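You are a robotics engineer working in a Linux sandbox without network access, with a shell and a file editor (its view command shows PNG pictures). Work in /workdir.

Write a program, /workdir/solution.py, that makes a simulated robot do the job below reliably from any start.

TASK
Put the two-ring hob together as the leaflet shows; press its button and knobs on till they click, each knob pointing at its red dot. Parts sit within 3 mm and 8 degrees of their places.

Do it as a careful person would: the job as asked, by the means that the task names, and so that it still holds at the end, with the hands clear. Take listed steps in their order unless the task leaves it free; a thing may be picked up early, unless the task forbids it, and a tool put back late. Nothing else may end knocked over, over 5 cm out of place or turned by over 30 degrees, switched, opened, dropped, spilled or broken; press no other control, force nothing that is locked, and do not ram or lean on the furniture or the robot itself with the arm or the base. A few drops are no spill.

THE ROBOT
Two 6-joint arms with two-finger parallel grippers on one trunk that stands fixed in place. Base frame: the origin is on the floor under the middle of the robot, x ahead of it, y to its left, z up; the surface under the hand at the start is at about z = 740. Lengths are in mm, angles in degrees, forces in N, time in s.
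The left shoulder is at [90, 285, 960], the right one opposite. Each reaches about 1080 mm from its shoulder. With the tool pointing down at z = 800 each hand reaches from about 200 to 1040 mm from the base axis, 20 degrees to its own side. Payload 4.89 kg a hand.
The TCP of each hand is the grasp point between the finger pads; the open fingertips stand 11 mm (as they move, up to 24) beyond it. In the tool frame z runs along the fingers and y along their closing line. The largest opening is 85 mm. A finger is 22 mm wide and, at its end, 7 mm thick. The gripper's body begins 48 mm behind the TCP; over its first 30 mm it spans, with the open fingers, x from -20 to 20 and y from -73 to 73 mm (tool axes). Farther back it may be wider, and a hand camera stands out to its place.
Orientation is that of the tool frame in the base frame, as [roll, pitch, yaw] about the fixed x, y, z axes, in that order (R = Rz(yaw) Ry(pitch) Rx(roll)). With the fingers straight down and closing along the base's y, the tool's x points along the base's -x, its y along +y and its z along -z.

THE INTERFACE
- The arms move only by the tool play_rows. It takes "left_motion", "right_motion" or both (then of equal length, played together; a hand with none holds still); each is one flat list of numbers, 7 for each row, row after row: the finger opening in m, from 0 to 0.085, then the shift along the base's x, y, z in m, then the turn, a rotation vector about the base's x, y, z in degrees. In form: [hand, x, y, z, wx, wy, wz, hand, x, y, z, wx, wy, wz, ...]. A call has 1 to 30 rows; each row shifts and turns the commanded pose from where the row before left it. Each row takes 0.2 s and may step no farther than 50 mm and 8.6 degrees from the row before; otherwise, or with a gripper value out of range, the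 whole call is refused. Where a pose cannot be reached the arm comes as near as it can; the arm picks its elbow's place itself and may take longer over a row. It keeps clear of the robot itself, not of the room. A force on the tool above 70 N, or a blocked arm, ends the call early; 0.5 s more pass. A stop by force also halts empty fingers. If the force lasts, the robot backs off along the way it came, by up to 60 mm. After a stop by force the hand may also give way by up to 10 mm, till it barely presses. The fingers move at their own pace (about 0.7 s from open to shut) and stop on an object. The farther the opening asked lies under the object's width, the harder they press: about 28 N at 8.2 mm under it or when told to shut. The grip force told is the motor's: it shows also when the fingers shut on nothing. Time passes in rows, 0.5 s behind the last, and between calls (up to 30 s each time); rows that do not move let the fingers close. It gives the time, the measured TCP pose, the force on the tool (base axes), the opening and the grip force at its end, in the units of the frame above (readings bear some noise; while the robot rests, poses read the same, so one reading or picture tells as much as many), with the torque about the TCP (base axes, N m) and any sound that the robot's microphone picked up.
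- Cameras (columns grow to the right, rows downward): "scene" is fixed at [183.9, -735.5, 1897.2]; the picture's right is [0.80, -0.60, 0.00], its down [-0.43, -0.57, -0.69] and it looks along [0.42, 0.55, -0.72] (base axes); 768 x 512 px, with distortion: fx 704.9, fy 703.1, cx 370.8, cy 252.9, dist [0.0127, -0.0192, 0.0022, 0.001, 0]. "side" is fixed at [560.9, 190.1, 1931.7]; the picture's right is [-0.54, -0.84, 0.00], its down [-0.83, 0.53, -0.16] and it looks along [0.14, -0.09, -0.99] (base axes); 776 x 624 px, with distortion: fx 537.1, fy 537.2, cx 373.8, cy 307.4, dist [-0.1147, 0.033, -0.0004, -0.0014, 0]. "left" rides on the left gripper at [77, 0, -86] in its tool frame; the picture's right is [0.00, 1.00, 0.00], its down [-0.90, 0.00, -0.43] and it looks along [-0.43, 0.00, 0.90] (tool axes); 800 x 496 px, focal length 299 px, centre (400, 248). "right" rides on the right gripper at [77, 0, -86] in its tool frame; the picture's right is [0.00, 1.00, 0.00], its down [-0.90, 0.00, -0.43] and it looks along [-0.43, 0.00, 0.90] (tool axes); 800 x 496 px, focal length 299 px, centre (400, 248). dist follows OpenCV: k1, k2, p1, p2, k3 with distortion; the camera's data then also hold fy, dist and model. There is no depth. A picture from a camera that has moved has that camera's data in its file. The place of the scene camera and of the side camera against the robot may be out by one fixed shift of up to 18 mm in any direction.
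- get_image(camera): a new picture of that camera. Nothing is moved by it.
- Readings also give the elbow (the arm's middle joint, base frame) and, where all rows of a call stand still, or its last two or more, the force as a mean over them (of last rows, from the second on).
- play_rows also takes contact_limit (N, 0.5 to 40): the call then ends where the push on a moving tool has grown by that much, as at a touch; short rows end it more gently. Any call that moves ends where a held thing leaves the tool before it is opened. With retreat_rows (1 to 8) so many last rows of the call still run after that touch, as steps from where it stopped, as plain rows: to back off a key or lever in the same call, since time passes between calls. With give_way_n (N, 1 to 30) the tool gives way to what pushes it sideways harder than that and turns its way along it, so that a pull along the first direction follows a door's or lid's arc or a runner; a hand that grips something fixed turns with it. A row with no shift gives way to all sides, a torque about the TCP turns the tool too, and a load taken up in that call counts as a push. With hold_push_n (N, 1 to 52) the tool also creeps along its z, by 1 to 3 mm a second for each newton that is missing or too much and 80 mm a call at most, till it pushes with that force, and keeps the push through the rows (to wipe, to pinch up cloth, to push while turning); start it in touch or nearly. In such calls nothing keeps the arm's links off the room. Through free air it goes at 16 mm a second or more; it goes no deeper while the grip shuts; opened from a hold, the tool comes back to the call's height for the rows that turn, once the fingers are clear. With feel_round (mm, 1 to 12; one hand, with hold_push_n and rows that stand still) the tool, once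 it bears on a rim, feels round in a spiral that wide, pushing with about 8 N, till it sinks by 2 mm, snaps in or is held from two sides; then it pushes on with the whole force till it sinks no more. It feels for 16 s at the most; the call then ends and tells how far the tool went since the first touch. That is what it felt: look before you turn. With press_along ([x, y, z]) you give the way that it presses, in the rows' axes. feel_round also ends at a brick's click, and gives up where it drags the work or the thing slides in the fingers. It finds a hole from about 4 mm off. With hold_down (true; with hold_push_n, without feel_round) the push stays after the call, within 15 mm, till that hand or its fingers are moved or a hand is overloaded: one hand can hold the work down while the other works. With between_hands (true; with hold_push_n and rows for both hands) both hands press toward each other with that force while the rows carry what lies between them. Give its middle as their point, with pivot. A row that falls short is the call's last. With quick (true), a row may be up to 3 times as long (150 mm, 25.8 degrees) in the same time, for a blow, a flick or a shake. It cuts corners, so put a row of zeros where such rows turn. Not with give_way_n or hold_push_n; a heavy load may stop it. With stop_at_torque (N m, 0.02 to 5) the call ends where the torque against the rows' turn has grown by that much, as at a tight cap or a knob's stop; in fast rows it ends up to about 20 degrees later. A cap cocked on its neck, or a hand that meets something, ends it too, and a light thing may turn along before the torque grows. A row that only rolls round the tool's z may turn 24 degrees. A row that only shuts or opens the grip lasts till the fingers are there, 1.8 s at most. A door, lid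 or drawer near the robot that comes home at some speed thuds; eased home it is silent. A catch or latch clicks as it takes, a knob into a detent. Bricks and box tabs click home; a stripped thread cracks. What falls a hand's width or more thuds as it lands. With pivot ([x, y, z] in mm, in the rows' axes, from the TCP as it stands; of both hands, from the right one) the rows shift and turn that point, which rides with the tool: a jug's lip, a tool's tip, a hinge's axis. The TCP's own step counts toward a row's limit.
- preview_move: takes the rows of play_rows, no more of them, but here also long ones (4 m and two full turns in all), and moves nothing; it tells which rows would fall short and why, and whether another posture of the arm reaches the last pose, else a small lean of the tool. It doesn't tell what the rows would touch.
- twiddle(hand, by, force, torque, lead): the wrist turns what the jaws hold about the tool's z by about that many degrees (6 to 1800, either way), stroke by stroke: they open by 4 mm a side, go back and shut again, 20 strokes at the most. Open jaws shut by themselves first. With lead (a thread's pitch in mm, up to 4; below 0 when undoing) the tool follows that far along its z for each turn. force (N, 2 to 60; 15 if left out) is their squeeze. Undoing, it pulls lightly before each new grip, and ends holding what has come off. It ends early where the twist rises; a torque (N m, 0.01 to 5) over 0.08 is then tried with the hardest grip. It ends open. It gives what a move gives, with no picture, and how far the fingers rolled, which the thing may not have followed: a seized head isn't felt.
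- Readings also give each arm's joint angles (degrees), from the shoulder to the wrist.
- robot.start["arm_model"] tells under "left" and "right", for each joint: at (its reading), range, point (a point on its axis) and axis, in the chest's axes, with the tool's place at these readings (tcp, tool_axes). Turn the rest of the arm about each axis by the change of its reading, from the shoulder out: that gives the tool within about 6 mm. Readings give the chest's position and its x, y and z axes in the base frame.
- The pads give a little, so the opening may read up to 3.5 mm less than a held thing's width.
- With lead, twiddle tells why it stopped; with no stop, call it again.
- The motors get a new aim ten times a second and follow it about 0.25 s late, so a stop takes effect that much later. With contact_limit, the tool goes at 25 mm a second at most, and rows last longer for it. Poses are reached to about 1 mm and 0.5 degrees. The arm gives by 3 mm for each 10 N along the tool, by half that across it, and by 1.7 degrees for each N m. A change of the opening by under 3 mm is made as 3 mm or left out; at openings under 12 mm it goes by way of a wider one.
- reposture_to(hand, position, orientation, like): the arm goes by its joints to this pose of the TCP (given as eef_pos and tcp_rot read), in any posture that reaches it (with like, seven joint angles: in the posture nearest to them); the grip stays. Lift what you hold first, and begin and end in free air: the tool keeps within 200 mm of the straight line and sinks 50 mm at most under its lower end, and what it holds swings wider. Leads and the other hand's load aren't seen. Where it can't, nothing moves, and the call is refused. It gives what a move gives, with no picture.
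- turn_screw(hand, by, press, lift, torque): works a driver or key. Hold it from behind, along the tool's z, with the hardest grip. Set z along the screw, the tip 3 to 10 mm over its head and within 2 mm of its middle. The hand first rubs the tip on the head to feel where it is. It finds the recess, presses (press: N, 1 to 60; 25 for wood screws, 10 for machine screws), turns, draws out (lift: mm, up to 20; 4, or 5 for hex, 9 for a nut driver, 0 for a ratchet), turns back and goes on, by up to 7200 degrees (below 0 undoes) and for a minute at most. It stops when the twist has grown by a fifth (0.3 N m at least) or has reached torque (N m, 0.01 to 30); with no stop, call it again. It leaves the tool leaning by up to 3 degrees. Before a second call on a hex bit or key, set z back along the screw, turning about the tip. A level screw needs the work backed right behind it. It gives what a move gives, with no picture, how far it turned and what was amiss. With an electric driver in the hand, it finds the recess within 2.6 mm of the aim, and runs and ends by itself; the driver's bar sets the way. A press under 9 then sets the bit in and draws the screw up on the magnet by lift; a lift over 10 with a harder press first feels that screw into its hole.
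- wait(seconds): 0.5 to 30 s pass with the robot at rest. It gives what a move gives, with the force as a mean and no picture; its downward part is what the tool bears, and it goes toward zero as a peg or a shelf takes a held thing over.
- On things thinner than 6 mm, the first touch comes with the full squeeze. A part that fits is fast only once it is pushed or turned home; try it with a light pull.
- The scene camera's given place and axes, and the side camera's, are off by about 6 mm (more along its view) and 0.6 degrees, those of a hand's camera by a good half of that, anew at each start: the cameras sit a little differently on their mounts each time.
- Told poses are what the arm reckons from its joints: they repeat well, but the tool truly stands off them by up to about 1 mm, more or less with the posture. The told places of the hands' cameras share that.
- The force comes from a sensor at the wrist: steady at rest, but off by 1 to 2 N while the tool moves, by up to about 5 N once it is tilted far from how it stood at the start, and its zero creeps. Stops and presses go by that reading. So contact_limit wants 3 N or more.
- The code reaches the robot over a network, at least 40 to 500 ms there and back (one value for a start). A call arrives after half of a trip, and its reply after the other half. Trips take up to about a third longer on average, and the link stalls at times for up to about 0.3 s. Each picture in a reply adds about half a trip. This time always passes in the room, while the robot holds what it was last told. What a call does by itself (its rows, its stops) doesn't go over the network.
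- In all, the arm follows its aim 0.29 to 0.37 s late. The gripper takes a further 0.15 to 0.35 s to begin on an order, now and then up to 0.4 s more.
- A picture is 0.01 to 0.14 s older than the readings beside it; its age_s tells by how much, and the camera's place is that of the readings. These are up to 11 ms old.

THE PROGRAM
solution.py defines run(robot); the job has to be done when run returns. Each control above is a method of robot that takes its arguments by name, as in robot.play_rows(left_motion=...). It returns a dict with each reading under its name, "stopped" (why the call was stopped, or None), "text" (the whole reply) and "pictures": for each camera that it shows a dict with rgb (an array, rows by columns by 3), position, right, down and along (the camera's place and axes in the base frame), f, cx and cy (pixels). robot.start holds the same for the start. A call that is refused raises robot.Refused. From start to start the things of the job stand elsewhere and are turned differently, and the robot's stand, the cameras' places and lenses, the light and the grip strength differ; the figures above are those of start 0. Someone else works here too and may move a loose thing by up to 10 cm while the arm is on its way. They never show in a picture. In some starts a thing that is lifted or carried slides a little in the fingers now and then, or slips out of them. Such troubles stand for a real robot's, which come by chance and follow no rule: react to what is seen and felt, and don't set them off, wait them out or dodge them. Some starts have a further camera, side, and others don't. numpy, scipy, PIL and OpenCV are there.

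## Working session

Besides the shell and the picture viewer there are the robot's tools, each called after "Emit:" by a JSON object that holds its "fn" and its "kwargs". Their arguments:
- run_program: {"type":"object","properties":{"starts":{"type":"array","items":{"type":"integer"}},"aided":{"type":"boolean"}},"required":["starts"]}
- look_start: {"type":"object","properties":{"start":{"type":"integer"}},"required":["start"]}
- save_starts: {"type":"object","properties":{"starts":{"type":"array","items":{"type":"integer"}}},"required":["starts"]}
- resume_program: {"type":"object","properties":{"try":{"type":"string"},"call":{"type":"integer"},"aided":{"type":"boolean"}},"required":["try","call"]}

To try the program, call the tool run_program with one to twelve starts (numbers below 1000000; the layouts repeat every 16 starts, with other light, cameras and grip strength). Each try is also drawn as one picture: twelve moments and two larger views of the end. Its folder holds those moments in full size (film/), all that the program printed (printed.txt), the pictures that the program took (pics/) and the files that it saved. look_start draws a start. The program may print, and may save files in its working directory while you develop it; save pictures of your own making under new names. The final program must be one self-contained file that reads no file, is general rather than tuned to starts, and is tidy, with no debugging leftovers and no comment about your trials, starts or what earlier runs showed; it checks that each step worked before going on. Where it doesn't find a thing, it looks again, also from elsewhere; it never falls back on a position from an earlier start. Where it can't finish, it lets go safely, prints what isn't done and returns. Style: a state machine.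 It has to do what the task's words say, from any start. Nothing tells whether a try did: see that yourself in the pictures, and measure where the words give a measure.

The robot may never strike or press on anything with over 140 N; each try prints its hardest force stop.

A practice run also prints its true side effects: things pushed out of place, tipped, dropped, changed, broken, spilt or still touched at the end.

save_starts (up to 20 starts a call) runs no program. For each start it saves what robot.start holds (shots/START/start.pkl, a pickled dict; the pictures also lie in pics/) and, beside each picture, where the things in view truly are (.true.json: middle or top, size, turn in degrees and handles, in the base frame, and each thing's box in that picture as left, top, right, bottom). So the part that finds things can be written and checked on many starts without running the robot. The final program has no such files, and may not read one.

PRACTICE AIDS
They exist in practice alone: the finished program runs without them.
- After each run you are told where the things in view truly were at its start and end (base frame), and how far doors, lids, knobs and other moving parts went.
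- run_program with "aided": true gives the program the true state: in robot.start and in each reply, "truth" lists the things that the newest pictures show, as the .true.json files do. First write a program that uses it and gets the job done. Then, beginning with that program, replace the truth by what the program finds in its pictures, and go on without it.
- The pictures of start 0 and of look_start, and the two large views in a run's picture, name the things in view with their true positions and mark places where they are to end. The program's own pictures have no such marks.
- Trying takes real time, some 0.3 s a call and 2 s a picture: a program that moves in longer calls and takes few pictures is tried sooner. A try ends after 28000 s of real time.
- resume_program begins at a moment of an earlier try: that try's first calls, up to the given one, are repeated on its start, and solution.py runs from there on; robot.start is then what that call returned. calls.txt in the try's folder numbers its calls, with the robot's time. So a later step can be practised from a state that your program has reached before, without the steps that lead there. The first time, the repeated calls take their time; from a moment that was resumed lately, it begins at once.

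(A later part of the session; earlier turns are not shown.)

```bash
cd /workdir && cat src/4_view.py src/5_parts.py
```

```text
# ---------------------------------------------------------------- pictures

def camera_frame(told, mount):
    """The camera's true frame, from the told one and the error of its mount."""
    return told @ Frame(mount[:3], turn(mount[3:]))


def pinhole(camera, lens, points):
    q = camera.local(points)
    return lens[1:] + lens[0] * q[..., :2] / np.maximum(q[..., 2:], 1.0)


def sample(image, uv, outside=0):
    """Bilinear samples of an image at an array of pixel positions."""
    flat = np.clip(uv, -9, 9999).astype(np.float32).reshape(-1, uv.shape[-2], 2)
    values = cv2.remap(image, flat, None, cv2.INTER_LINEAR, borderValue=outside)
    return values.reshape(uv.shape[:-1] + image.shape[2:])


class View:
    """One picture of a hand camera, with the gripper masked out."""

    def __init__(self, picture, mount, opening):
        axes = np.array([picture[k] for k in ("right", "down", "along")], float).T
        self.told = Frame(np.array(picture["position"], float), Rotation.from_matrix(axes).as_matrix())
        self.camera = camera_frame(self.told, mount)
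        self.lens = vec(picture["f"], picture["cx"], picture["cy"])
        self.rgb = cv2.GaussianBlur(np.asarray(picture["rgb"], np.float32), (0, 0), 0.7)
        self.tone = 40 * np.log(self.rgb + 25)
        self.free = np.zeros(self.rgb.shape[:2], np.float32)
        self.free[3:-3, 3:-3] = 1
        self._mask_gripper(opening)

    def _mask_gripper(self, opening):
        pitch = np.radians(25.45)
        axes = np.array([[0, 1, 0], [-np.cos(pitch), 0, -np.sin(pitch)], [-np.sin(pitch), 0, np.cos(pitch)]]).T
        tool = self.told @ Frame(CAMERA_IN_TOOL, axes).inverse()
        for outline, half in gripper_pieces(opening):
            self._mask(tool([(x, y, z) for y, z in outline for x in (-half, half)]), 4)

    def _mask(self, points, margin):
        hull = cv2.convexHull(np.clip(self.project(points), -5000, 5000).astype(np.int32))
        cv2.fillConvexPoly(self.free, hull, 0)
        cv2.polylines(self.free, [hull], True, 0, 2 * margin)

    def without(self, bodies, margin=3):
        """A copy of the view in which convex bodies, given by their corners, are hidden."""
        view = copy.copy(self)
        view.free = self.free.copy()
        for points in bodies:
            view._mask(points, margin)
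        return view

    def project(self, points):
        return pinhole(self.camera, self.lens, points)

    def sees(self, points):
        return sample(self.free, self.project(points)) > 0.99

    def colours(self, points):
        """The colours at those of the points that are in sight."""
        return sample(self.rgb, self.project(points))[self.sees(points)]

    def pixel_size(self, point):
        return norm(point - self.camera.p) / self.lens[0]


@dataclass
class Edges:
    """Points on a thing's edges in its own frame, with the edges' directions. Where
    polarity is 1 the picture is brighter to the right of that direction, seen from above."""
    points: np.ndarray
    tangents: np.ndarray
    polarity: np.ndarray

    def __getitem__(self, keep):
        return Edges(self.points[keep], self.tangents[keep], self.polarity[keep])

    def __len__(self):
        return len(self.points)

    def in_picture(self, view, frame):
        """Their pixel positions and the normals there."""
        uv = view.project(frame(self.points))
        along = unit(view.project(frame(self.points + 0.1 * self.tangents)) - uv)
        return uv, np.stack([-along[:, 1], along[:, 0]], -1)


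def round_edge(radius, z, count=40, polarity=0):
    points = circle(radius, z, count)
    return Edges(points, unit(np.cross(UP, points)), np.full(count, polarity))


def straight_edge(start, end, spacing, polarity=0):
    count = int(norm(end - start) / spacing)
    points = start + np.outer((np.arange(count) + 0.5) / max(count, 1), end - start)
    return Edges(points, np.tile(unit(end - start), (count, 1)), np.full(count, polarity))


def joined(pieces):
    return Edges(*map(np.concatenate, zip(*((edges.points, edges.tangents, edges.polarity) for edges in pieces))))


def trace(view, uv, normals, polarity, reach):
    """For each point: how far along its normal the picture's edge lies, and whether there is one."""
    steps = np.arange(-reach - 1.0, reach + 1.01, 0.5)
    profile = sample(view.rgb, uv[:, None] + steps[:, None] * normals[:, None])
    slope = profile[:, 2:] - profile[:, :-2]
    strength = norm(slope)
    strength[polarity[:, None] * slope.sum(-1) < 0] = 0
    before, middle, after = strength[:, :-2], strength[:, 1:-1], strength[:, 2:]
    places = steps[2:-2]
    merit = np.where((middle >= before) & (middle > after), middle, 0) / (1 + (places / reach) ** 2)
    rows, best = np.arange(len(uv)), merit.argmax(1)
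    a, b, c = before[rows, best], middle[rows, best], after[rows, best]
    offset = places[best] + 0.25 * np.clip((a - c) / np.minimum(a - 2 * b + c, -1e-6), -1, 1)
    return offset, (merit[rows, best] > 0) & (b > 2.5 + 0.01 * profile.mean((1, 2)))


def measure_edges(view, outline, frame, reach):
    """For the edge points in sight: how far off the picture has them (NaN if not at all),
    how they move with the frame's shifts and turns, and how near they count as agreeing; all in pixels."""
    edges = outline(frame.local(view.camera.p))
    edges = edges[view.sees(frame(edges.points))] if len(edges) else edges
    if not len(edges):
        return np.zeros(0), np.zeros((0, 6)), np.zeros(0)
    uv, normals = edges.in_picture(view, frame)
    offset, found = trace(view, uv, normals, edges.polarity, reach)
    points = frame(edges.points)
    shifts = np.stack([((view.project(points + 0.1 * e) - uv) * normals).sum(1) * 10 for e in np.eye(3)], 1)
    slope = np.hstack([shifts, np.radians(np.cross(points - frame.p, shifts))])
    return np.where(found, offset, np.nan), slope, 0.55 + 0.3 / view.pixel_size(points)


def fit_edges(views, outline, start, freedom, reaches=(3, 2, 1.5)):
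    """Moves a frame till a thing's edges lie on those of the pictures.

    outline gives the edges for an eye in the thing's frame.
    freedom holds how far each of x, y, z and the three turns may plausibly be off.
    Returns the frame, the share of the edge points in sight that agree with it, and their number.
    """
    freedom = np.asarray(freedom, float)
    change, frame = np.zeros(6), start
    for reach in reaches:
        measures = [measure_edges(view, outline, frame, reach) for view in views]
        offset, slope, tolerance = map(np.concatenate, zip(*measures))
        if len(offset) < 6:
            return start, 0.0, 0
        miss, scaled = np.nan_to_num(offset, nan=999) + slope @ change, slope * freedom
        for scale in (reach, reach / 2, 0.5, 0.5):
            weighted = scaled.T / (1 + ((miss - slope @ change) / scale) ** 2) ** 2
            change = freedom * np.linalg.solve(weighted @ scaled + np.eye(6), weighted @ miss)
        frame = Frame(start.p + change[:3], turn(change[3:]) @ start.R)
    return frame, float(np.mean(abs(miss - slope @ change) < tolerance)), len(offset)


def grid(reach, step):
    """Level offsets on a square grid, as an array of rows and columns."""
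    ticks = np.arange(-np.ceil(reach / step), np.ceil(reach / step) + 1) * step
    x, y = np.meshgrid(ticks, ticks, indexing="ij")
    return np.stack([x, y, 0 * x], -1)


def peaks(score, least, spacing, most):
    """Row and column of the highest local maxima."""
    top = (score >= cv2.dilate(score, np.ones((spacing, spacing), np.uint8))) & (score > least)
    places = np.argwhere(top)
    return [tuple(k) for k in places[np.argsort(-score[top])[:most]]]


# ---------------------------------------------------------------- finding the hob

def find_hob(view, plate_z):
    """The hob's frame, from the pattern of dark holes in its plate; None if it isn't in view."""
    step = 1.5
    ahead = view.camera.p + view.camera.R[:, 2] * (plate_z - view.camera.p[2]) / view.camera.R[2, 2]
    places = ahead + grid(480, step)
    tone = sample(view.tone[..., 1], view.project(places))
    tone[~view.sees(places)] = 0
    rim = cv2.circle(np.zeros((15, 15), np.uint8), (7, 7), 7, 1)
    darkness = cv2.erode(tone, rim) - cv2.blur(tone, (3, 3))
    darkness[tone == 0] = 0
    spots = np.array([complex(*places[k][:2]) for k in peaks(darkness, 10, 9, 60)])
    model = HOLES[:, 0] + 1j * HOLES[:, 1]
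    best, matches = None, 5.0
    for a, b in itertools.permutations(spots, 2):
        for m, n in itertools.combinations(model, 2):
            factor = (b - a) / (n - m)
            if abs(abs(factor) - 1) < 0.06 and factor.real > 0.5:
                gaps = abs((a + (model - m) * factor)[:, None] - spots).min(1)
                count = np.sum(np.maximum(0, 1 - (gaps / 5) ** 2))
                if count > matches:
                    best, matches = (a - m * factor, factor), count
    if best is None:
        return None
    origin = view.camera.p + (vec(best[0].real, best[0].imag, plate_z) - view.camera.p) / abs(best[1])
    return level(origin, np.degrees(np.angle(best[1])))


def find_marks(view, hob, reach):
    """Pixel positions of the holes and red dots that are wholly in sight, by their numbers."""
    found = {}
    for k, (mark, radius) in enumerate(zip(hob(MARKS), MARK_RADII)):
        pixel = view.pixel_size(mark)
        if radius < 2.5 * pixel or not view.sees(mark + circle(radius + 2)).all():
            continue
        places = (mark + grid(reach, 0.7)).reshape(-1, 1, 3)
        inner, outer = (sample(view.tone[..., 1], view.project(places + circle(r, 0, 12)))
                        for r in (0.6 * radius, radius + 2 * pixel))
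        contrast = np.percentile(outer, 20, axis=1) - inner.mean(1)
        if contrast.max() < 10:
            continue
        rim = round_edge(radius, 0, 20, 1)
        frame, share, _ = fit_edges([view], lambda eye: rim, Frame(places[contrast.argmax(), 0]), [9, 9, 0, 0, 0, 0])
        if share >= 0.9:
            found[k] = view.project(frame.p)
    return found


def fit_hob(views, sightings, hob, mount, hob_freedom, mount_freedom):
    """The hob's frame and the camera's mount error that explain the sighted marks best.

    Returns them with the median miss in pixels. Each view may be a little off by itself.
    """
    scale = np.r_[hob_freedom, mount_freedom, np.full(3 * len(views), 0.25)]

    def unpack(x):
        x = x * scale
        return level(hob.p + x[:3], hob.yaw + x[3]), mount + x[4:10], x[10:].reshape(-1, 3)

    def misses(x):
        frame, error, offsets = unpack(x)
        return np.concatenate([
            (pinhole(camera_frame(view.told, error), view.lens, frame(MARKS[list(seen)]) + offset)
             - list(seen.values())).ravel() for view, seen, offset in zip(views, sightings, offsets)])

    def residuals(x):
        miss = misses(x) / 0.25
        return np.r_[miss / (1 + (miss / 3) ** 2) ** 0.25, x]

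    best = least_squares(residuals, np.zeros(len(scale))).x
    return unpack(best)[:2] + (float(np.median(abs(misses(best)))),)


# ---------------------------------------------------------------- finding the parts

@dataclass(eq=False)
class Part:
    """A part as it was last seen: the shares of its edge points that matched and were in sight, and their count."""
    kind: Kind
    frame: Frame
    share: float = 1.0
    in_sight: float = 1.0
    count: int = 0

    @property
    def merit(self):
        """Grows with how much of the picture the part explains."""
        return self.share ** 2 * (self.in_sight * sum(24 + abs(rim[0]) for rim in self.kind.rims)) ** 0.5

    @property
    def evidence(self):
        """By how much its matching edges outweigh the others; for choosing between ways in which it may lie."""
        return self.count * (self.share - 0.55)

    @property
    def fallen(self):
        """Whether it has to be stood up before it can be fitted."""
        return self.frame.tilt > (50 if self.kind in (DISH, SUPPORT) else 25)

    @property
    def middle(self):
        return self.frame(self.kind.waist * UP)

    def gap(self, points):
        q = self.frame.local(points)
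        if self.kind is SUPPORT:
            level_part = np.sort(abs(q[..., :2]))[..., ::-1]
            folded = np.concatenate([level_part, q[..., 2:]], -1)
            return np.min([box_gap(folded, *BAR), box_gap(folded, LEG[0] * (1, 1, 0), LEG[1]),
                           ring_gap(q, 69.5, 30, 62, 21)], 0)
        if self.kind is DISH:
            return np.min([ring_gap(q, 58, 2), ring_gap(q, 58, 10, 49), ring_gap(q, 22, 15.4)], 0)
        return ring_gap(q, self.kind.radius, self.kind.height)

    def pieces(self):
        """The corners of convex bodies that together cover the part."""
        kind = self.kind
        if kind is not SUPPORT:
            rounds = [circle(radius, z, 8 + int(radius / 2)) for radius, z in kind.section]
            return [self.frame(np.vstack(rounds + [circle(4.4, kind.height, 8)]))]
        leg = np.vstack([corners(LEG), vec(66, 0, 0), vec(70, 0, 45)])
        arc = corners(((61, -14, 21), (69.5, 14, 30)))
        return ([self.frame(piece @ turn(yaw * UP)) for piece in (corners(BAR), leg) for yaw in QUARTERS]
                + [self.frame(arc @ turn(yaw * UP)) for yaw in np.arange(0, 360, 22.5)])

    def points(self):
        return np.vstack(self.pieces())


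def wall_edges(eye, radius, top, foot, polarity):
    """A round wall's outline from the eye: its foot where it faces the eye, else its top."""
    edges = round_edge(abs(radius), top, int(24 + abs(radius)), polarity * int(np.sign(radius)))
    facing = np.sign(radius) * ((eye - edges.points) * edges.points)[:, :2].sum(1) > 0
    edges.points[facing, 2] = foot
    return edges


def box_edges(eye, box, yaw, polarity):
    """The outline from the eye of a box that is turned about the part's axis."""
    axes = turn(yaw * UP)
    eye, bounds = eye @ axes, np.array(box)
    faces = [(a, s, (eye[a] - bounds[s, a]) * (2 * s - 1) > 0) for a in range(3) for s in (0, 1)]
    outline = []
    for (a, s, seen), (b, t, also_seen) in itertools.permutations(faces, 2):
        if a != b and seen and not also_seen:
            ends = bounds.copy()
            ends[:, a], ends[:, b] = bounds[s, a], bounds[t, b]
            along = np.cross(np.eye(3)[a] * (2 * s - 1), np.eye(3)[b] * (2 * t - 1))
            outline.append(straight_edge(*ends[::int(along.sum())] @ axes.T, 3, polarity))
    return joined(outline)


def plate_edges(eye):
    """The hob's holes, its red dots and those edges of its plate that hide its sides."""
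    border = box_edges(eye, BODY, 0, -1)[::3]
    rims = [round_edge(radius, 0, 12, 1) for radius in MARK_RADII]
    return joined([border[border.points[:, 2] == 0]]
                  + [replace(rim, points=rim.points + mark) for rim, mark in zip(rims, MARKS)])


def standing_edges(kind, eye):
    """The edges that a standing part shows most plainly to an eye above it."""
    pieces = [wall_edges(eye, *rim, int(kind is SUPPORT)) for rim in kind.rims]
    if kind is SUPPORT:
        pieces += [box_edges(eye, box, yaw, 1) for box in (BAR, LEG) for yaw in QUARTERS]
    if kind is KNOB:
        pieces.append(box_edges(eye, POINTER, 0, -1))
    return joined(pieces)


@functools.lru_cache(None)
def section_picture(kind):
    """The inside of a part's section, at four pixels to the millimetre."""
    return cv2.erode(cv2.fillPoly(np.zeros((160, 300), np.uint8), [np.int32(4 * np.array(kind.section)) + 4], 1), None)


def solid_edges(kind, eye):
    """All edges of a part's round body that are open to an eye on any side, evenly spaced as the eye sees them."""
    pieces = [round_edge(radius, z, int(3 * radius)) for radius, z in kind.section if radius]
    for (radius, low), (other, high) in zip(kind.section, kind.section[1:]):
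        if radius == other and high > low and radius < norm(eye[:2]):
            grazed = np.degrees(np.arccos(radius / norm(eye[:2])))
            pieces += [straight_edge(foot + low * UP, foot + high * UP, 2)
                       for foot in radius * heading(bearing(eye) + vec(grazed, -grazed))]
    edges = joined(pieces)
    sight = unit(eye - edges.points)
    rays = edges.points + np.arange(1.0, 2 * kind.radius, 1.5)[:, None, None] * sight
    inside = sample(section_picture(kind), 4 * np.stack([norm(rays[..., :2]), rays[..., 2]], -1) + 4)
    is_open = ~inside.any(0) & (abs((edges.tangents * sight).sum(1)) < 0.8)
    cells = np.round((sight[is_open] @ turn(leaning(unit(eye))))[:, :2] * norm(eye) / 3) @ (1, 1000)
    return edges[is_open][np.unique(cells, return_index=True)[1]]


def edge_field(view, places, step):
    """The picture's edges on a level grid, as complex numbers up to 1 whose angle is twice that of their normals."""
    uv = view.project(places)
    tone = sample(view.tone, uv)
    slope = cv2.Sobel(tone, -1, 0, 1, scale=1 / 8) + 1j * cv2.Sobel(tone, -1, 1, 0, scale=1 / 8)
    doubled = (slope ** 2).sum(-1)
    return doubled * cv2.erode(sample(view.free, uv), None) / (abs(doubled) + 2 * step ** 2)


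def match(edges, pattern):
    """How well a pattern of such edges agrees with a field of them, at each of its places."""
    return sum(cv2.filter2D(np.float32(half(edges)), -1, half(pattern), borderType=cv2.BORDER_CONSTANT)
               for half in (np.real, np.imag))


def roundness(view, places, step, rims):
    """For each place on a grid: how well the picture's edges run along these rims around it, up to 1."""
    score = 0
    for radius, top, _ in rims:
        offsets = grid(abs(radius) + 2 * step, step)
        ring = np.maximum(0, 1 - abs(norm(offsets) - abs(radius)) / (1.3 * step))
        pattern = ring / ring.sum() * np.exp(2j * np.radians(bearing(offsets)))
        score = score + match(edge_field(view, places + top * UP, step), pattern)
    return score / len(rims)


def has_finish(view, kind, frame, strict=True):
    """Whether the colour of the part's face, taken against the ground around it, suits its kind.

    Only a part that stands level on the table can strictly be told from the wood: steel mirrors what is near.
    """
    face = view.colours(frame(circle(*kind.face)))
    ground = view.colours(frame.p + np.vstack([circle(kind.radius + gap) for gap in (8, 14, 20)]))
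    if len(face) < 5 or len(ground) < 5:
        return False
    red, green, blue = np.log((np.median(face, 0) + 8) / (np.percentile(ground, 65, axis=0) + 8))
    return {"steel": green > -0.35 and blue - red > 0.15 or not strict,
            "black": green < (0.1 if kind is SUPPORT else -0.1) and (blue - red > 0.1 or not strict),
            "brass": green - red > -0.3 and (blue - red < 0.1 or green > 0.3),
            "red": green - red < -0.35}[kind.finish]


def with_yaw(view, kind, frame):
    """The frame turned about its axis to where the knob's white mark or the support's bars are seen."""
    if not kind.period:
        return frame
    yaws = np.arange(0, kind.period, 2.0)
    if kind is KNOB:
        spokes, sign = np.linspace(4, 14, 8)[:, None] * heading(yaws)[:, None] + kind.height * UP, 1
    else:
        bars = heading(yaws[:, None, None] + np.arange(0, 360, 90)[:, None]) * np.linspace(32, 66, 12)[:, None]
        spokes, sign = bars.reshape(len(yaws), -1, 3) + 67 * UP, -1
    tone = sample(view.tone, view.project(frame(spokes))).mean((1, 2))
    return frame @ level(np.zeros(3), yaws[np.argmax(sign * tone)])


def fit_part(views, kind, start, shift, sink=0.0, lean=0.0, reaches=(3, 2, 1.5), solid=False):
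    """The part fitted to pictures from a start that may be off sideways, in height and in lean."""
    solid = solid or Part(kind, start).fallen
    outline = functools.partial(solid_edges if solid else standing_edges, kind)
    freedom = [shift, shift, sink, lean, lean, lean if solid else 5 * bool(kind.period)]
    frame, share, count = fit_edges(views, outline, start, freedom, reaches)
    total = sum(len(outline(frame.local(view.camera.p))) for view in views)
    return Part(kind, frame, share / (0.75 if kind is SUPPORT else 1), count / total, count)


def fit_nearby(view, part, loosely):
    """The part fitted afresh to a picture that shows it within a few millimetres of its known place."""
    def fit_from(shift):
        return fit_part([view], part.kind, part.frame.shifted(shift), 3, loosely, loosely, (6, 3, 1.5))

    first = fit_from(0)
    return first if first.share > 0.8 else max([first, *map(fit_from, circle(2.5, 0, 6))], key=lambda fit: fit.share)


def fit_held(view, kind, tool, held):
    """The part in the fingers, also where it has slid or pivoted between the pads."""
    as_taken = fit_part([view], kind, tool @ held, 1, 1, 2, (5, 3, 1.5))
    if as_taken.share > 0.8:
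        return as_taken
    pad = vec(0, 0, tip_reach(kind.width) - 5)
    guesses = [tool @ Frame(pad + (x, 0, z), turn([0, angle, 0])) @ Frame(-pad) @ held
               for angle in (0, -6, 6, -13, 13, -22, 22) for x, z in ((0, 0), (0, 4), (0, 8), (-5, 2), (5, 2))]
    moved = max((fit_part([view], kind, guess, 3, 3, 4, (8, 5, 3, 1.5)) for guess in guesses), key=lambda fit: fit.merit)
    return moved if moved.share > as_taken.share + 0.12 else as_taken


def fit_hanging_support(view, upright):
    """A support that leans because some of its legs hang over the table's edge."""
    ring, fits = upright(28 * UP), []
    for tilt, way in itertools.product((9, 18), range(0, 360, 45)):
        drop = 45 * np.sin(np.radians(tilt))
        centre = ring + (ring - view.camera.p) * drop / (view.camera.p[2] - ring[2])
        start = Frame(centre, turn(tilt * heading(way))) @ Frame(-28 * UP)
        fits.append(fit_part([view], SUPPORT, with_yaw(view, SUPPORT, start), 5, 5, 5, (8, 6, 4, 2, 1.5)))
    return max(fits, key=lambda part: part.share)


def overlap(a, b):
    return norm((a.frame.p - b.frame.p)[:2]) < 0.85 * (a.kind.radius + b.kind.radius) - 30 * (SUPPORT in (a.kind, b.kind))


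def find_parts(view, kinds, centre, reach):
    """The parts of these kinds that stand within reach of centre, at its height."""
    step = float(np.clip(view.pixel_size(centre), 0.7, 1.2))
    found = []
    for kind in kinds:
        places = centre + grid(reach + kind.radius, step)
        score = roundness(view, places, step, kind.rims)
        score[norm(places - centre) > reach] = 0
        for peak in peaks(score, 0.2 if kind is SUPPORT else 0.35, 15, 3 if kind is SUPPORT else 8):
            part = fit_part([view], kind, with_yaw(view, kind, Frame(places[peak])), 3)
            if kind is SUPPORT and part.share < 0.7 and part.in_sight > 0.6 and not any(
                    overlap(part, other) for other in found):
                part = max(part, fit_hanging_support(view, part.frame), key=lambda fit: fit.share)
            if part.share > 0.7 and part.share * part.in_sight > 0.5 and has_finish(view, kind, part.frame):
                found.append(part)
    kept = []
    for part in sorted(found, key=lambda part: -part.merit):
        if not any(overlap(part, other) for other in kept):
            kept.append(part)
    return kept
```

```bash
cd /workdir && cat src/5_tumbled.py src/6_bench.py src/7_arm.py
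```

```text
# ---------------------------------------------------------------- finding a part that may lie any way up

def turned_over(part):
    """The part's frame the other way up, with its middle in the same place."""
    return part.frame @ Frame(2 * part.kind.waist * UP, turn([180, 0, 0]))


def resting(kind, axes, eye, spot):
    """The frame of a part with these axes that rests at the spot's height, with its middle in line from eye to spot."""
    part = Part(kind, Frame(np.zeros(3), axes))
    rise = part.middle[2] - part.points()[:, 2].min()
    return Frame(spot + (eye - spot) * rise / (eye - spot)[2] - part.middle, axes)


def attitudes(kind, height, step):
    """Ways in which a part may lie under an eye at that height: its axes, and the pattern of its edges."""
    eye, size = height * UP, int((1.3 * kind.radius + kind.height) / step)
    for tilt in range(0, 49 if kind is SUPPORT else 181, 12):
        frame = resting(kind, turn([0, tilt, 0]), eye, np.zeros(3))
        edges = solid_edges(kind, frame.local(eye))
        points, tangents = frame(edges.points), edges.tangents @ frame.R.T
        count = 1 + int(30 * np.sin(np.radians(tilt)))
        for yaw in np.arange(count) * 360 / count:
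            axes = turn(yaw * UP)
            cells = np.round((points @ axes.T)[:, :2] / (1 - points[:, 2:] / height) / step).astype(int) + size
            pattern = np.zeros((2 * size + 1, 2 * size + 1), complex)
            np.add.at(pattern, tuple(cells.clip(0, 2 * size).T), -np.exp(2j * np.radians(bearing(tangents) + yaw)))
            yield axes @ frame.R, pattern / len(edges) ** 0.5


def fit_tumbled(views, kind, start):
    """The part fitted from a rough start. A support is known by its bars, the others by their round bodies."""
    if kind is SUPPORT:
        return fit_part(views, kind, with_yaw(views[0], kind, start), 5, 5, 6, (8, 6, 4, 2, 1.5))
    return fit_part(views, kind, start, 4, 5, 10, (5, 3, 2, 1.5), solid=True)


def find_tumbled(view, kind, centre, reach, floor=None):
    """Fits of a part that rests any way up within reach of centre, at about its height; best first.

    floor, if given, tells the height of what lies under a place; the places that it doesn't suit are left out.
    """
    step, eye = 1.4, view.camera.p
    places = centre + grid(reach + 1.3 * kind.radius, step)
    allowed = (norm(places - centre) < reach) & (abs(floor(places) - centre[2]) < 40 if floor else True)
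    if not allowed.any():
        return []
    edges = edge_field(view, places, step)
    edges = cv2.GaussianBlur(edges.real, (0, 0), 0.8) + 1j * cv2.GaussianBlur(edges.imag, (0, 0), 0.8)
    guesses = []
    for axes, pattern in attitudes(kind, (eye - centre)[2], step):
        score = match(edges, pattern) * allowed
        guesses += [(score[peak], places[peak], axes) for peak in peaks(score, 0.3, 15, 5)]
    spots, fits = np.zeros((0, 3)), []
    for _, spot, axes in sorted(guesses, key=lambda guess: -guess[0]):
        if len(fits) < 100 and np.sum(norm(spots - spot) < 15) < 10:
            start = resting(kind, turn(leaning(unit(eye - spot))) @ axes, eye, spot)
            spots = np.vstack([spots, spot])
            fits.append(fit_tumbled([view], kind, start))
    return sorted((fit for fit in fits if has_finish(view, kind, fit.frame, False)), key=lambda fit: -fit.evidence)


def make_out(views, guess):
    """Fits for how a part lies, from close pictures of it from several sides; best first."""
    kind = guess.kind
    spot = np.r_[guess.middle[:2], guess.points()[:, 2].min()]
    singles = [guess] + [fit for view in views for fit in find_tumbled(view, kind, spot, 30)[:6]]
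    starts = [fit.frame for fit in singles] + [turned_over(fit) for fit in singles if kind is not SUPPORT]
    return sorted((fit_tumbled(views, kind, start) for start in starts), key=lambda fit: -fit.evidence)


# ---------------------------------------------------------------- what stands on the table

class Bench:
    """The hob, its leaflet's stand, the loose parts and the fitted ones."""

    def __init__(self, hob):
        self.hob = hob
        self.loose = []
        self.fitted = {}    # slot -> the part's frame on the hob

    @property
    def table(self):
        return self.hob.p[2] - PLATE_HEIGHT

    def parts(self):
        return self.loose + [Part(slot.kind, self.hob @ frame) for slot, frame in self.fitted.items()]

    def missing(self, kind):
        """How many parts of a kind are neither fitted nor known to lie about."""
        return sum(slot.kind is kind for slot in SLOTS) - sum(part.kind is kind for part in self.parts())

    def forget(self, part):
        self.loose = [other for other in self.loose if other is not part]

    def gap(self, points, without=None, floor=True):
        """How far points are from the nearest thing; with floor, from the table and the hob's plate too."""
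        q = self.hob.local(points)
        slope = (LEAFLET_FOOT - q) @ turn([0, LEAFLET_LEAN, 0])[:, 0]
        leaflet = np.max([slope, abs(q[..., 1]) - LEAFLET_HALF_WIDTH, q[..., 2] - LEAFLET_TOP, -10 - q[..., 2]], 0)
        low, high = q.reshape(-1, 3).min(0), q.reshape(-1, 3).max(0)
        gaps = [leaflet] + [box_gap(q, *box) for box in (GAS_INLET, STAND_BOARD, STAND_LEGS) + OTHER_WORK
                            if np.all(box[0] < high + 30) and np.all(box[1] > low - 30)]
        body = box_gap(q, *BODY)
        if floor:
            gaps += [body, q[..., 2] + PLATE_HEIGHT]
        else:
            gaps.append(np.where(box_gap(q[..., :2], BODY[0][:2], BODY[1][:2]) < 0, 99, body))
        if low[2] < 50:
            half = np.stack([q[..., 0], abs(q[..., 1]), q[..., 2]], -1)
            gaps += [ring_gap(half - (x, y, 0), radius, height) for x, y, radius, height in
                     ((0, POST_Y, 17, 18.5), (STEM_X, STEM_Y, 10.5, 7), (STEM_X, STEM_Y, 3, 22), (STEM_X, 0, 3.5, 12))]
        gaps += [part.gap(points) for part in self.parts() if part is not without
                 and box_gap(self.hob.local(part.frame.p), low, high) < part.kind.radius + part.kind.height + 20]
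        return np.min(gaps, 0)

    def floor(self, points):
        """The height of what lies under points: the hob's plate, the stand's board or the table."""
        q = self.hob.local(points)[..., :2]
        return self.hob.p[2] + np.max([np.where(box_gap(q, low[:2], high[:2]) < 0, high[2], -PLATE_HEIGHT)
                                       for low, high in (BODY, STAND_BOARD)], 0)

    def table_in(self, view):
        """The view with the hob, what is fitted on it and the leaflet's stand hidden."""
        bodies = [self.hob(corners(box)[1::2]) for box in (BODY, STAND_BOARD)]
        bodies += [Part(slot.kind, self.hob @ frame).points() for slot, frame in self.fitted.items()
                   if slot.kind is not SUPPORT]
        return view.without(bodies, 1)

    def stands_on_table(self, part):
        return part.frame.tilt < 6 and abs(part.frame.p[2] - self.table) < 3.5

    def could_lie(self, part):
        """Whether a part that seems to be seen rests on something, and isn't its known twin."""
        points = part.points()
        return (-10 < self.gap(points).min() < 6 and points[:, 2].min() > self.table - 4 - 30 * (part.kind is SUPPORT)
                and all(norm(other.middle - part.middle) > part.kind.radius
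                        for other in self.parts() if other.kind is part.kind))

    def suspects(self, view, kind, centre, reach):
        """What may be a missing part in a picture: first what stands on the table, then what lies anyhow anywhere."""
        table, centre = self.table_in(view), np.r_[centre[:2], self.table]
        yield from filter(self.could_lie, find_parts(table, [kind], centre, reach))
        floors = ((table, 0), (view, PLATE_HEIGHT), (view, PLATE_HEIGHT + 25))
        fits = [fit for seen, z in floors for fit in find_tumbled(seen, kind, centre + z * UP, reach, self.floor)]
        tried = []
        for fit in sorted(fits, key=lambda fit: -fit.evidence):
            is_new = all(norm(fit.middle - other.middle) > 25 for other in tried)
            if len(tried) < 3 and fit.evidence > 3 and is_new and self.could_lie(fit):
                tried.append(fit)
                yield fit

    def observe(self, view, centre, reach, but=None):
        """Brings the standing parts, but for one kind, up to date from a picture of the table."""
        wanted = [slot.kind for slot in SLOTS if slot not in self.fitted and slot.kind is not but]
        kinds = [kind for kind in KINDS if kind in wanted]
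        seen = find_parts(self.table_in(view), kinds, np.r_[centre[:2], self.table], reach)
        for part in seen:
            rivals = [old for old in self.loose if overlap(part, old)]
            if any(old.fallen or old.merit > part.merit * (1.3 if old.kind is part.kind else 1) for old in rivals):
                continue
            self.loose = [old for old in self.loose if old not in rivals]
            alike = [old for old in self.loose if old.kind is part.kind]
            moved = [old for old in alike if old not in seen and norm(old.frame.p - part.frame.p) < 130]
            if moved and len(alike) >= wanted.count(part.kind):
                self.loose.remove(min(moved, key=lambda old: norm(old.frame.p - part.frame.p)))
            self.loose.append(part)


# ---------------------------------------------------------------- the arms

TOUCH = 4.0
JOINT_STEP = 0.55   # turns of the tool below this aren't worth correcting


class Trouble(Exception):
    """A step didn't work; the message says why."""


class Arm:
    """One arm: its reach, its motions and its camera."""

    def __init__(self, robot, side):
        self.robot, self.side = robot, side
        self.sign = 1 if side == "left" else -1
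        model = robot.start["arm_model"][side]
        points, axes = np.array(model["point"]) + robot.start["chest position"], np.array(model["axis"])
        across = self.sign * axes[1]
        links = np.diff(points[[1, 3, 4]], axis=0)
        self.base = points[0]
        self.length = norm(links - np.outer(links @ across, across)).sum()
        self.offset = (points[0] - points[5]) @ across
        self.wrist_link = abs((points[6] - points[5]) @ axes[5])
        self.hand_length = points[5][2] - model["tcp"][2] - robot.start["chest position"][2]
        self.roll_limit = model["range"][6][1]
        self.mount = np.zeros(6)
        self.hob = None
        self.opening = FULL_OPENING
        self.sounds = ""
        self.pose = Pose(np.zeros(3), -self.sign * 180)
        self.note(robot.start)
        self.pose = Pose.of(self.tool, self.pose.yaw)

    def note(self, reply):
        self.reply = reply  # DEV
        angles = Rotation.from_euler("xyz", reply[self.side + "_tcp_rot"], degrees=True)
        self.tool = Frame(vec(*reply[self.side + "_eef_pos"]), angles.as_matrix())
        self.pose = replace(self.pose, p=self.tool.p)
        self.width = reply[self.side + "_gripper_width"]
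        self.sounds += str(reply.get("heard", ""))
        return reply

    def posture(self, pose):
        """The wrist's two centres, the reach to spare and the roll of the last joint at a pose."""
        x, _, z = pose.frame.R.T
        centre = pose.p - self.hand_length * z
        span = max(norm((centre - self.base)[:2]), self.offset + 1)
        swing = bearing(centre - self.base) + self.sign * np.degrees(np.arcsin(self.offset / span))
        across = heading(swing + 90)
        link = unit(np.cross(z, across))
        inner = centre - self.wrist_link * link + self.sign * self.offset * across
        rough = self.sign * (pose.yaw - swing) + 180
        exact = self.sign * np.degrees(np.arctan2(np.cross(link, x) @ z, -link @ x))
        return centre, inner, self.length - norm(inner - self.base), rough + wrap(exact - rough)

    def reaches(self, pose, spare=6.0, spare_roll=5.0):
        _, _, left_over, roll = self.posture(pose)
        return left_over >= spare and abs(roll) <= self.roll_limit - spare_roll

    def unwrapped(self, yaws, point):
        """These yaws as they count within the one turn that the wrist can make over a point."""
        middle = self.outward(point, 170)
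        return middle + wrap(yaws - middle)

    def outward(self, point, offset=15.0):
        """The yaw that turns the camera's side away from the shoulder, short by an offset."""
        return float(bearing(point - self.base)) - self.sign * offset

    def raised(self, pose, z):
        """The pose lifted as far toward the height z as the arm reaches."""
        heights = np.linspace(z, pose.p[2], 12)
        return next((pose.at_height(h) for h in heights if self.reaches(pose.at_height(h), 3, 1)), pose)

    def drawn_in(self, pose, distance):
        """The pose moved toward the shoulder, with the wrist eased away from the ends of its turn."""
        ease = np.clip(self.outward(pose.p, 170) - pose.yaw, -distance / 5, distance / 5)
        return replace(pose, p=pose.p - distance * heading(bearing(pose.p - self.base)), yaw=pose.yaw + ease)

    def path(self, start, goal, step, angle=8.0):
        """Evenly spaced poses from start to goal, without the first."""
        count = max(1, int(np.ceil(max(norm(goal.p - start.p) / step, start.swing_to(goal) / angle))))
        return [start.toward(goal, (k + 1) / count) for k in range(count)]

    def play(self, rows, **options):
        motion = [float(v) for row in rows for v in (self.opening / 1000, *(row[:3] / 1000), *row[3:])]
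        return self.note(self.robot.play_rows(**{self.side + "_motion": motion}, **options))

    def move(self, goal, step=40.0, touch=None):
        """Goes straight to a pose; with touch, only till that force. Returns whether it touched."""
        for _ in range(2):
            if self.stroke(goal, step, touch):
                return True
            if norm(goal.p - self.tool.p) < 5:
                return False
        self.pose = Pose.of(self.tool, goal.yaw)
        raise Trouble(f"the {self.side} arm fell short of its pose")

    def stroke(self, goal, step, touch):
        start = self.pose
        poses = self.path(start, goal, step, min(7.5, step / 4 + 1))
        slack = turn_vector(self.tool.R @ start.frame.R.T)
        slack *= norm(slack) > JOINT_STEP
        frames = [Frame(q.p, turn(slack * max(0, 1 - k / min(len(poses), 8))) @ q.frame.R)
                  for k, q in enumerate([start] + poses)]
        rows = [np.r_[b.p - a.p, turn_vector(b.R @ a.R.T)] for a, b in zip(frames, frames[1:])]
        options = {"contact_limit": touch} if touch else {}
        for first in range(0, len(rows), 30):
            stopped = self.play(rows[first:first + 30], **options)["stopped"]
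            if stopped:
                gaps = [norm(q.p - self.tool.p) + 2 * norm(turn_vector(q.frame.R @ self.tool.R.T))
                        for q in [start] + poses]
                self.pose = replace(([start] + poses)[int(np.argmin(gaps))], p=self.tool.p)
                return self.touched(stopped, touch)
        self.pose = replace(goal, p=self.tool.p)
        return False

    def nudge(self, shift, step, touch=TOUCH):
        """Shifts the tool without turning it, first sideways, till it touches; returns whether it did."""
        count = max(1, int(np.ceil(abs(shift[2]) / step)))
        rows = np.zeros((count, 6))
        rows[0, :2], rows[:, 2] = shift[:2], shift[2] / count
        return self.touched(self.play(rows, contact_limit=touch)["stopped"], touch)

    def touched(self, stopped, touch):
        """Whether a call ended at the touch that was asked for; any other stop is trouble."""
        if stopped and not (touch and "as much as was asked" in stopped):
            raise Trouble(f"the {self.side} arm {stopped}")
        return bool(stopped)

    def push(self, force, **options):
        """Presses straight down with a force."""
        self.play([np.zeros(6)] * 8, hold_push_n=force, press_along=[0, 0, -1], **options)

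    def grip(self, opening):
        self.opening = min(opening, FULL_OPENING)
        self.play([np.zeros(6)])

    def look(self):
        reply = self.robot.get_image(camera=self.side)
        return View(reply["pictures"][self.side], self.mount, self.width)

    def viewpoint(self, target, yaw, tilt, height):
        """A pose within reach whose camera, at that height over the target, has it in the free part of its picture."""
        axes = Pose(np.zeros(3), yaw, tilt).frame
        sight = axes(vec(-0.25, 0, 0.97))
        pose = Pose(target + sight * height / sight[2] - axes(CAMERA_IN_TOOL), yaw, tilt)
        while self.posture(pose)[2] < 12:
            pose = pose.shifted(-8 * heading(bearing(pose.p - self.base)))
        return pose
```

```bash
cd /workdir && cat src/8_plan.py
```

```text
# ---------------------------------------------------------------- planning

TILTS = (0, 10, 20, -10, 28, -20, 35, -30)
STANDOFF = 50.0
WRIST_RADIUS = 65.0
DETOUR_COST = 6.0
TOPPLES = 73.0  # put down with less tilt than this, a part falls toward its right side


@dataclass
class Reach:
    """A tool pose at a part or at its place, the way out of it, and what speaks against it."""
    pose: Pose
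    out: np.ndarray
    cost: float

    @property
    def hover(self):
        return self.pose.shifted(self.out)


@dataclass
class Plan:
    """How an arm takes a part to a slot or, without one, to a free spot on the table."""
    arm: Arm
    part: Part
    pick: Reach
    place: Reach
    goal: Frame
    slot: Slot
    lowest: float   # the height on the part down to which the fingertips go
    cost: float


def clearance(bench, arm, poses, opening, load=(), without=None, floor=True):
    """For each pose, how far the hand and its load (points in the tool's frame) are from other things."""
    shape = np.vstack([hand_points(round(opening)), np.reshape(load, (-1, 3))])
    wrists = np.array([arm.posture(pose)[:2] for pose in poses])
    return np.minimum(bench.gap(np.array([pose.frame(shape) for pose in poses]), without, floor).min(1),
                      bench.gap(wrists, without).min(1) - WRIST_RADIUS)


def off_floor(bench, pose, opening):
    points = pose.frame(hand_points(round(opening)))
    return np.all(points[:, 2] > bench.floor(points) + 0.5)


def crowding(gaps):
    gap = np.min(gaps)
    return np.inf if gap < 1.5 else 24 / min(gap, 12) - 2


def in_sight(bench, part, pose):
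    """The share of a part's rim that nothing hides from the camera at this pose."""
    rim = part.frame(circle(*part.kind.rims[0][:2], 12))
    rays = rim + np.linspace(0.03, 0.9, 20)[:, None, None] * (pose.frame(CAMERA_IN_TOOL) - rim)
    return np.mean(bench.gap(rays, part).min(0) > 0)


def vantage(bench, arm, target, height, offset, tilt):
    """A pose for looking at a target from about that height, raised till the hand is clear of things; or None."""
    poses = (arm.viewpoint(target, arm.outward(target, offset), tilt, height + more) for more in range(0, 201, 40))
    return next((pose for pose in poses if arm.reaches(pose) and clearance(bench, arm, [pose], FULL_OPENING) > 15), None)


def picking(bench, arm, part, yaw, tilt, lowest):
    """The best way to take a part with this yaw and tilt, or None."""
    pose = grasp_pose(part.kind, Frame(part.middle) if part.fallen else part.frame, yaw, tilt, lowest)
    opening = open_for(part.kind)
    if not arm.reaches(pose) or not off_floor(bench, pose, opening):
        return None
    gap = clearance(bench, arm, [pose], opening, (), part, False)
    if crowding(gap) == np.inf:
        return None
    options = []
    for slant in (0, 30, -30):
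        out = STANDOFF * (UP + np.tan(np.radians(slant)) * heading(yaw))
        way = [pose.shifted(out * share) for share in (0.2, 0.4, 0.7, 1)]
        if arm.reaches(way[-1]):
            gaps = np.r_[gap, clearance(bench, arm, way, opening, pose.frame.local(part.points()), part, False)]
            hidden = 1 - in_sight(bench, part, way[-1])
            cost = crowding(gaps) + abs(slant) / 30 + (8 * hidden if hidden < 0.4 else np.inf)
            options.append(Reach(pose, out, cost))
            if options[-1].cost < 1:
                break
    return min((option for option in options if option.cost < np.inf), key=lambda option: option.cost, default=None)


def placing(bench, arm, part, pose):
    """The way to put a part down with the tool at this pose, or None."""
    reach = Reach(pose, STANDOFF * UP, np.inf)
    if arm.reaches(pose, 10) and arm.reaches(reach.hover):
        reach.cost = crowding(clearance(bench, arm, [pose, reach.hover], open_for(part.kind), (), part, False) + 1)
    return reach if reach.cost < np.inf else None


def is_shunned(shunned, arm, yaw, tilt):
    return any(other is arm and abs(wrap(yaw - y, 180)) < 25 and abs(tilt - t) < 15 for other, y, t in shunned)


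def tilt_cost(kind, tilt):
    """Tilted pads have little hold on a low part, and a camera swung down sees badly."""
    ideal = 10 if kind is SUPPORT else 0
    return ((tilt - ideal) / (kind.band[1] - kind.band[0] + 3)) ** 2 + 0.15 * max(-tilt, 0)


def best_plan(bench, arm, part, seat, slot, shunned, ceiling=np.inf):
    """The arm's cheapest plan below the ceiling for taking a part to a seat, or None."""
    kind, best = part.kind, None
    on_table = bench.stands_on_table(part) and kind not in (DISH, SUPPORT)
    lowest = 1.5 + (max(kind.band[1] - 16, 0) if on_table and slot is None else kind.band[0])
    picks = np.arange(0, 360, 90) + part.frame.yaw if kind is SUPPORT else np.arange(0, 360, 10.0)
    if kind is KNOB:
        picks = picks[abs(wrap(picks - part.frame.yaw, 180)) < 55]
    for tilt in sorted(TILTS, key=lambda t: tilt_cost(kind, t)):
        base = tilt_cost(kind, tilt) * (1 if slot else 0.3)
        if base >= ceiling:
            break

        @functools.lru_cache(None)
        def place_at(yaw):
            return placing(bench, arm, part, grasp_pose(kind, seat, yaw, tilt, lowest))

        for yaw in arm.unwrapped(picks, part.frame.p):
            pick = not is_shunned(shunned, arm, yaw, tilt) and picking(bench, arm, part, yaw, tilt, lowest)
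            if not pick or base + pick.cost >= ceiling:
                continue
            if slot and kind.period:
                places = yaw + seat.yaw - part.frame.yaw + np.arange(0, 360, kind.period)
            else:
                places = np.arange(0, 360, 10.0)
            natural = yaw + wrap(bearing(seat.p - arm.base) - bearing(part.frame.p - arm.base))
            for to in sorted(arm.unwrapped(places, seat.p), key=lambda to: abs(to - natural)):
                cost = base + pick.cost + abs(to - natural) / 90 + abs(yaw - arm.outward(part.frame.p, 60)) / 200
                place = place_at(round(to, 1)) if cost < ceiling else None
                if place and cost + place.cost < ceiling:
                    ceiling = cost + place.cost
                    best = Plan(arm, part, pick, place, seat, slot, lowest, ceiling)
    return best


def free_spots(bench, part, slot):
    """Level frames on the table with room for a part and the fingers, best first for going on to the slot."""
    radius = part.kind.radius
    spots = bench.hob([(x, y, -PLATE_HEIGHT) for x in range(TABLE_FRONT + 25 + radius, -40, 20) for y in range(-400, 401, 20)])
    room = np.min([bench.gap(spots + z * UP, part, False) for z in (5, 27)], 0) - radius
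    room[box_gap(bench.hob.local(spots), *BODY) < radius] = 0
    x, y, _ = bench.hob.local(spots).T
    merit = np.minimum(np.minimum(room, 45), x - TABLE_FRONT - radius) - abs(y - 0.5 * slot.seat.p[1]) / 12
    chosen = []
    for k in np.argsort(-merit):
        if room[k] > 15 and all(norm(spots[k] - other) > 60 for other in chosen + [part.frame.p]):
            chosen.append(spots[k])
    return [level(spot) for spot in chosen[:6]]


def righting_plan(bench, arms, part, slot, shunned):
    """A plan that swings a fallen part about the line between the pads, till it is upright or will topple that way."""
    shape, opening = part.frame.local(part.points()), open_for(part.kind)
    lowest = max(part.points()[:, 2].min() + 1.5 - part.middle[2], -9)
    yaws = np.arange(0, 360, 30.0) if part.frame.tilt > 168 else bearing(part.frame.R[:, 2]) + vec(0, 180)
    spots = free_spots(bench, part, slot)

    def resting(held, spot, yaw, tilt):
        """The tool's pose that rests the part on a spot."""
        pose = Pose(np.zeros(3), yaw, tilt)
        points = (pose.frame @ held)(shape)
        return pose.shifted(spot.p - np.r_[points[:, :2].mean(0), points[:, 2].min()])

    options = []
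    for arm, tilt in itertools.product(arms, range(-40, 61, 10)):
        for yaw in arm.unwrapped(yaws, part.frame.p):
            pick = not is_shunned(shunned, arm, yaw, tilt) and picking(bench, arm, part, yaw, tilt, lowest)
            if pick:
                held = pick.pose.frame.inverse() @ part.frame
                for end in range(-50, 71, 10):
                    left = (Pose(np.zeros(3), 0, end).frame @ held).tilt
                    if left < TOPPLES or end == tilt:
                        cost = pick.cost + left / 3 + (tilt / 30) ** 2 + (end / 50) ** 2
                        options.append((cost, arm, pick, held, end))
    for cost, arm, pick, held, end in sorted(options, key=lambda option: option[0])[:60]:
        for spot, offset in itertools.product(spots, (15, 50, 90, 130, 170, 210)):
            pose = resting(held, spot, arm.outward(spot.p, offset), end)
            place = off_floor(bench, pose, opening) and placing(bench, arm, part, pose)
            if place:
                return Plan(arm, part, pick, place, pose.frame @ held, None, lowest, cost)
    return None


def plan_for(bench, arms, part, slot, shunned, may_detour):
    """The best plan for taking a part to its slot, or first to a better spot on the table; None if there is none."""
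    if part.fallen:
        return None if part.kind in (DISH, SUPPORT) else righting_plan(bench, arms, part, slot, shunned)
    best = None
    for arm in sorted(arms, key=lambda arm: -arm.sign * slot.seat.p[1]):
        best = best_plan(bench, arm, part, bench.hob @ slot.seat, slot, shunned, best.cost - 0.5 if best else np.inf) or best
    if best and (best.cost < DETOUR_COST or not may_detour):
        return best
    for spot in free_spots(bench, part, slot):
        detour = None
        for arm in arms:
            detour = best_plan(bench, arm, part, spot, None, shunned, detour.cost if detour else np.inf) or detour
        if detour:
            return best if best and best.cost < detour.cost + DETOUR_COST / 2 else detour
    return best


def route(bench, arm, goal, load=(), without=None):
    """Waypoints from the arm's pose to the goal that keep clear of things; the lowest and shortest that do."""
    start, opening = arm.pose, max(arm.opening, arm.width)
    at_ends = clearance(bench, arm, [start, goal], opening, load, without)

    def is_free(poses, margin, widening):
        """The margin may be less near the ends, where the hand has to come close."""
        away = norm(np.array([[(pose.p - end.p)[:2] for end in (start, goal)] for pose in poses]))
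        needed = np.minimum(margin, (at_ends - 1 + widening * away).min(1))
        return np.all(clearance(bench, arm, poses, opening, load, without) >= needed)

    top = max(start.p[2], goal.p[2])
    shapes = sorted(itertools.product((0, 60, 130, 220), (0, 15, 30, 50, 75, 105, 140, 200)), key=sum)
    for (margin, widening), (pull, rise) in itertools.product(((22, 0.15), (10, 0)), shapes):
        ends = [arm.raised(pose, top + rise) for pose in (start, goal)]
        inner = [arm.drawn_in(pose, pull).at_height(top + rise) for pose in ends]
        points = [ends[0], *inner, ends[1], goal]
        points = [b for a, b in zip([start] + points, points) if norm(b.p - a.p) + a.swing_to(b) > 0.5]
        poses = [pose for a, b in zip([start] + points, points) for pose in arm.path(a, b, 15, 10)]
        if (all(arm.reaches(pose, 2, 1) for pose in poses)
                and all(is_free(poses[k:k + 6], margin, widening) for k in range(0, len(poses), 6))):
            return points
    return None
```

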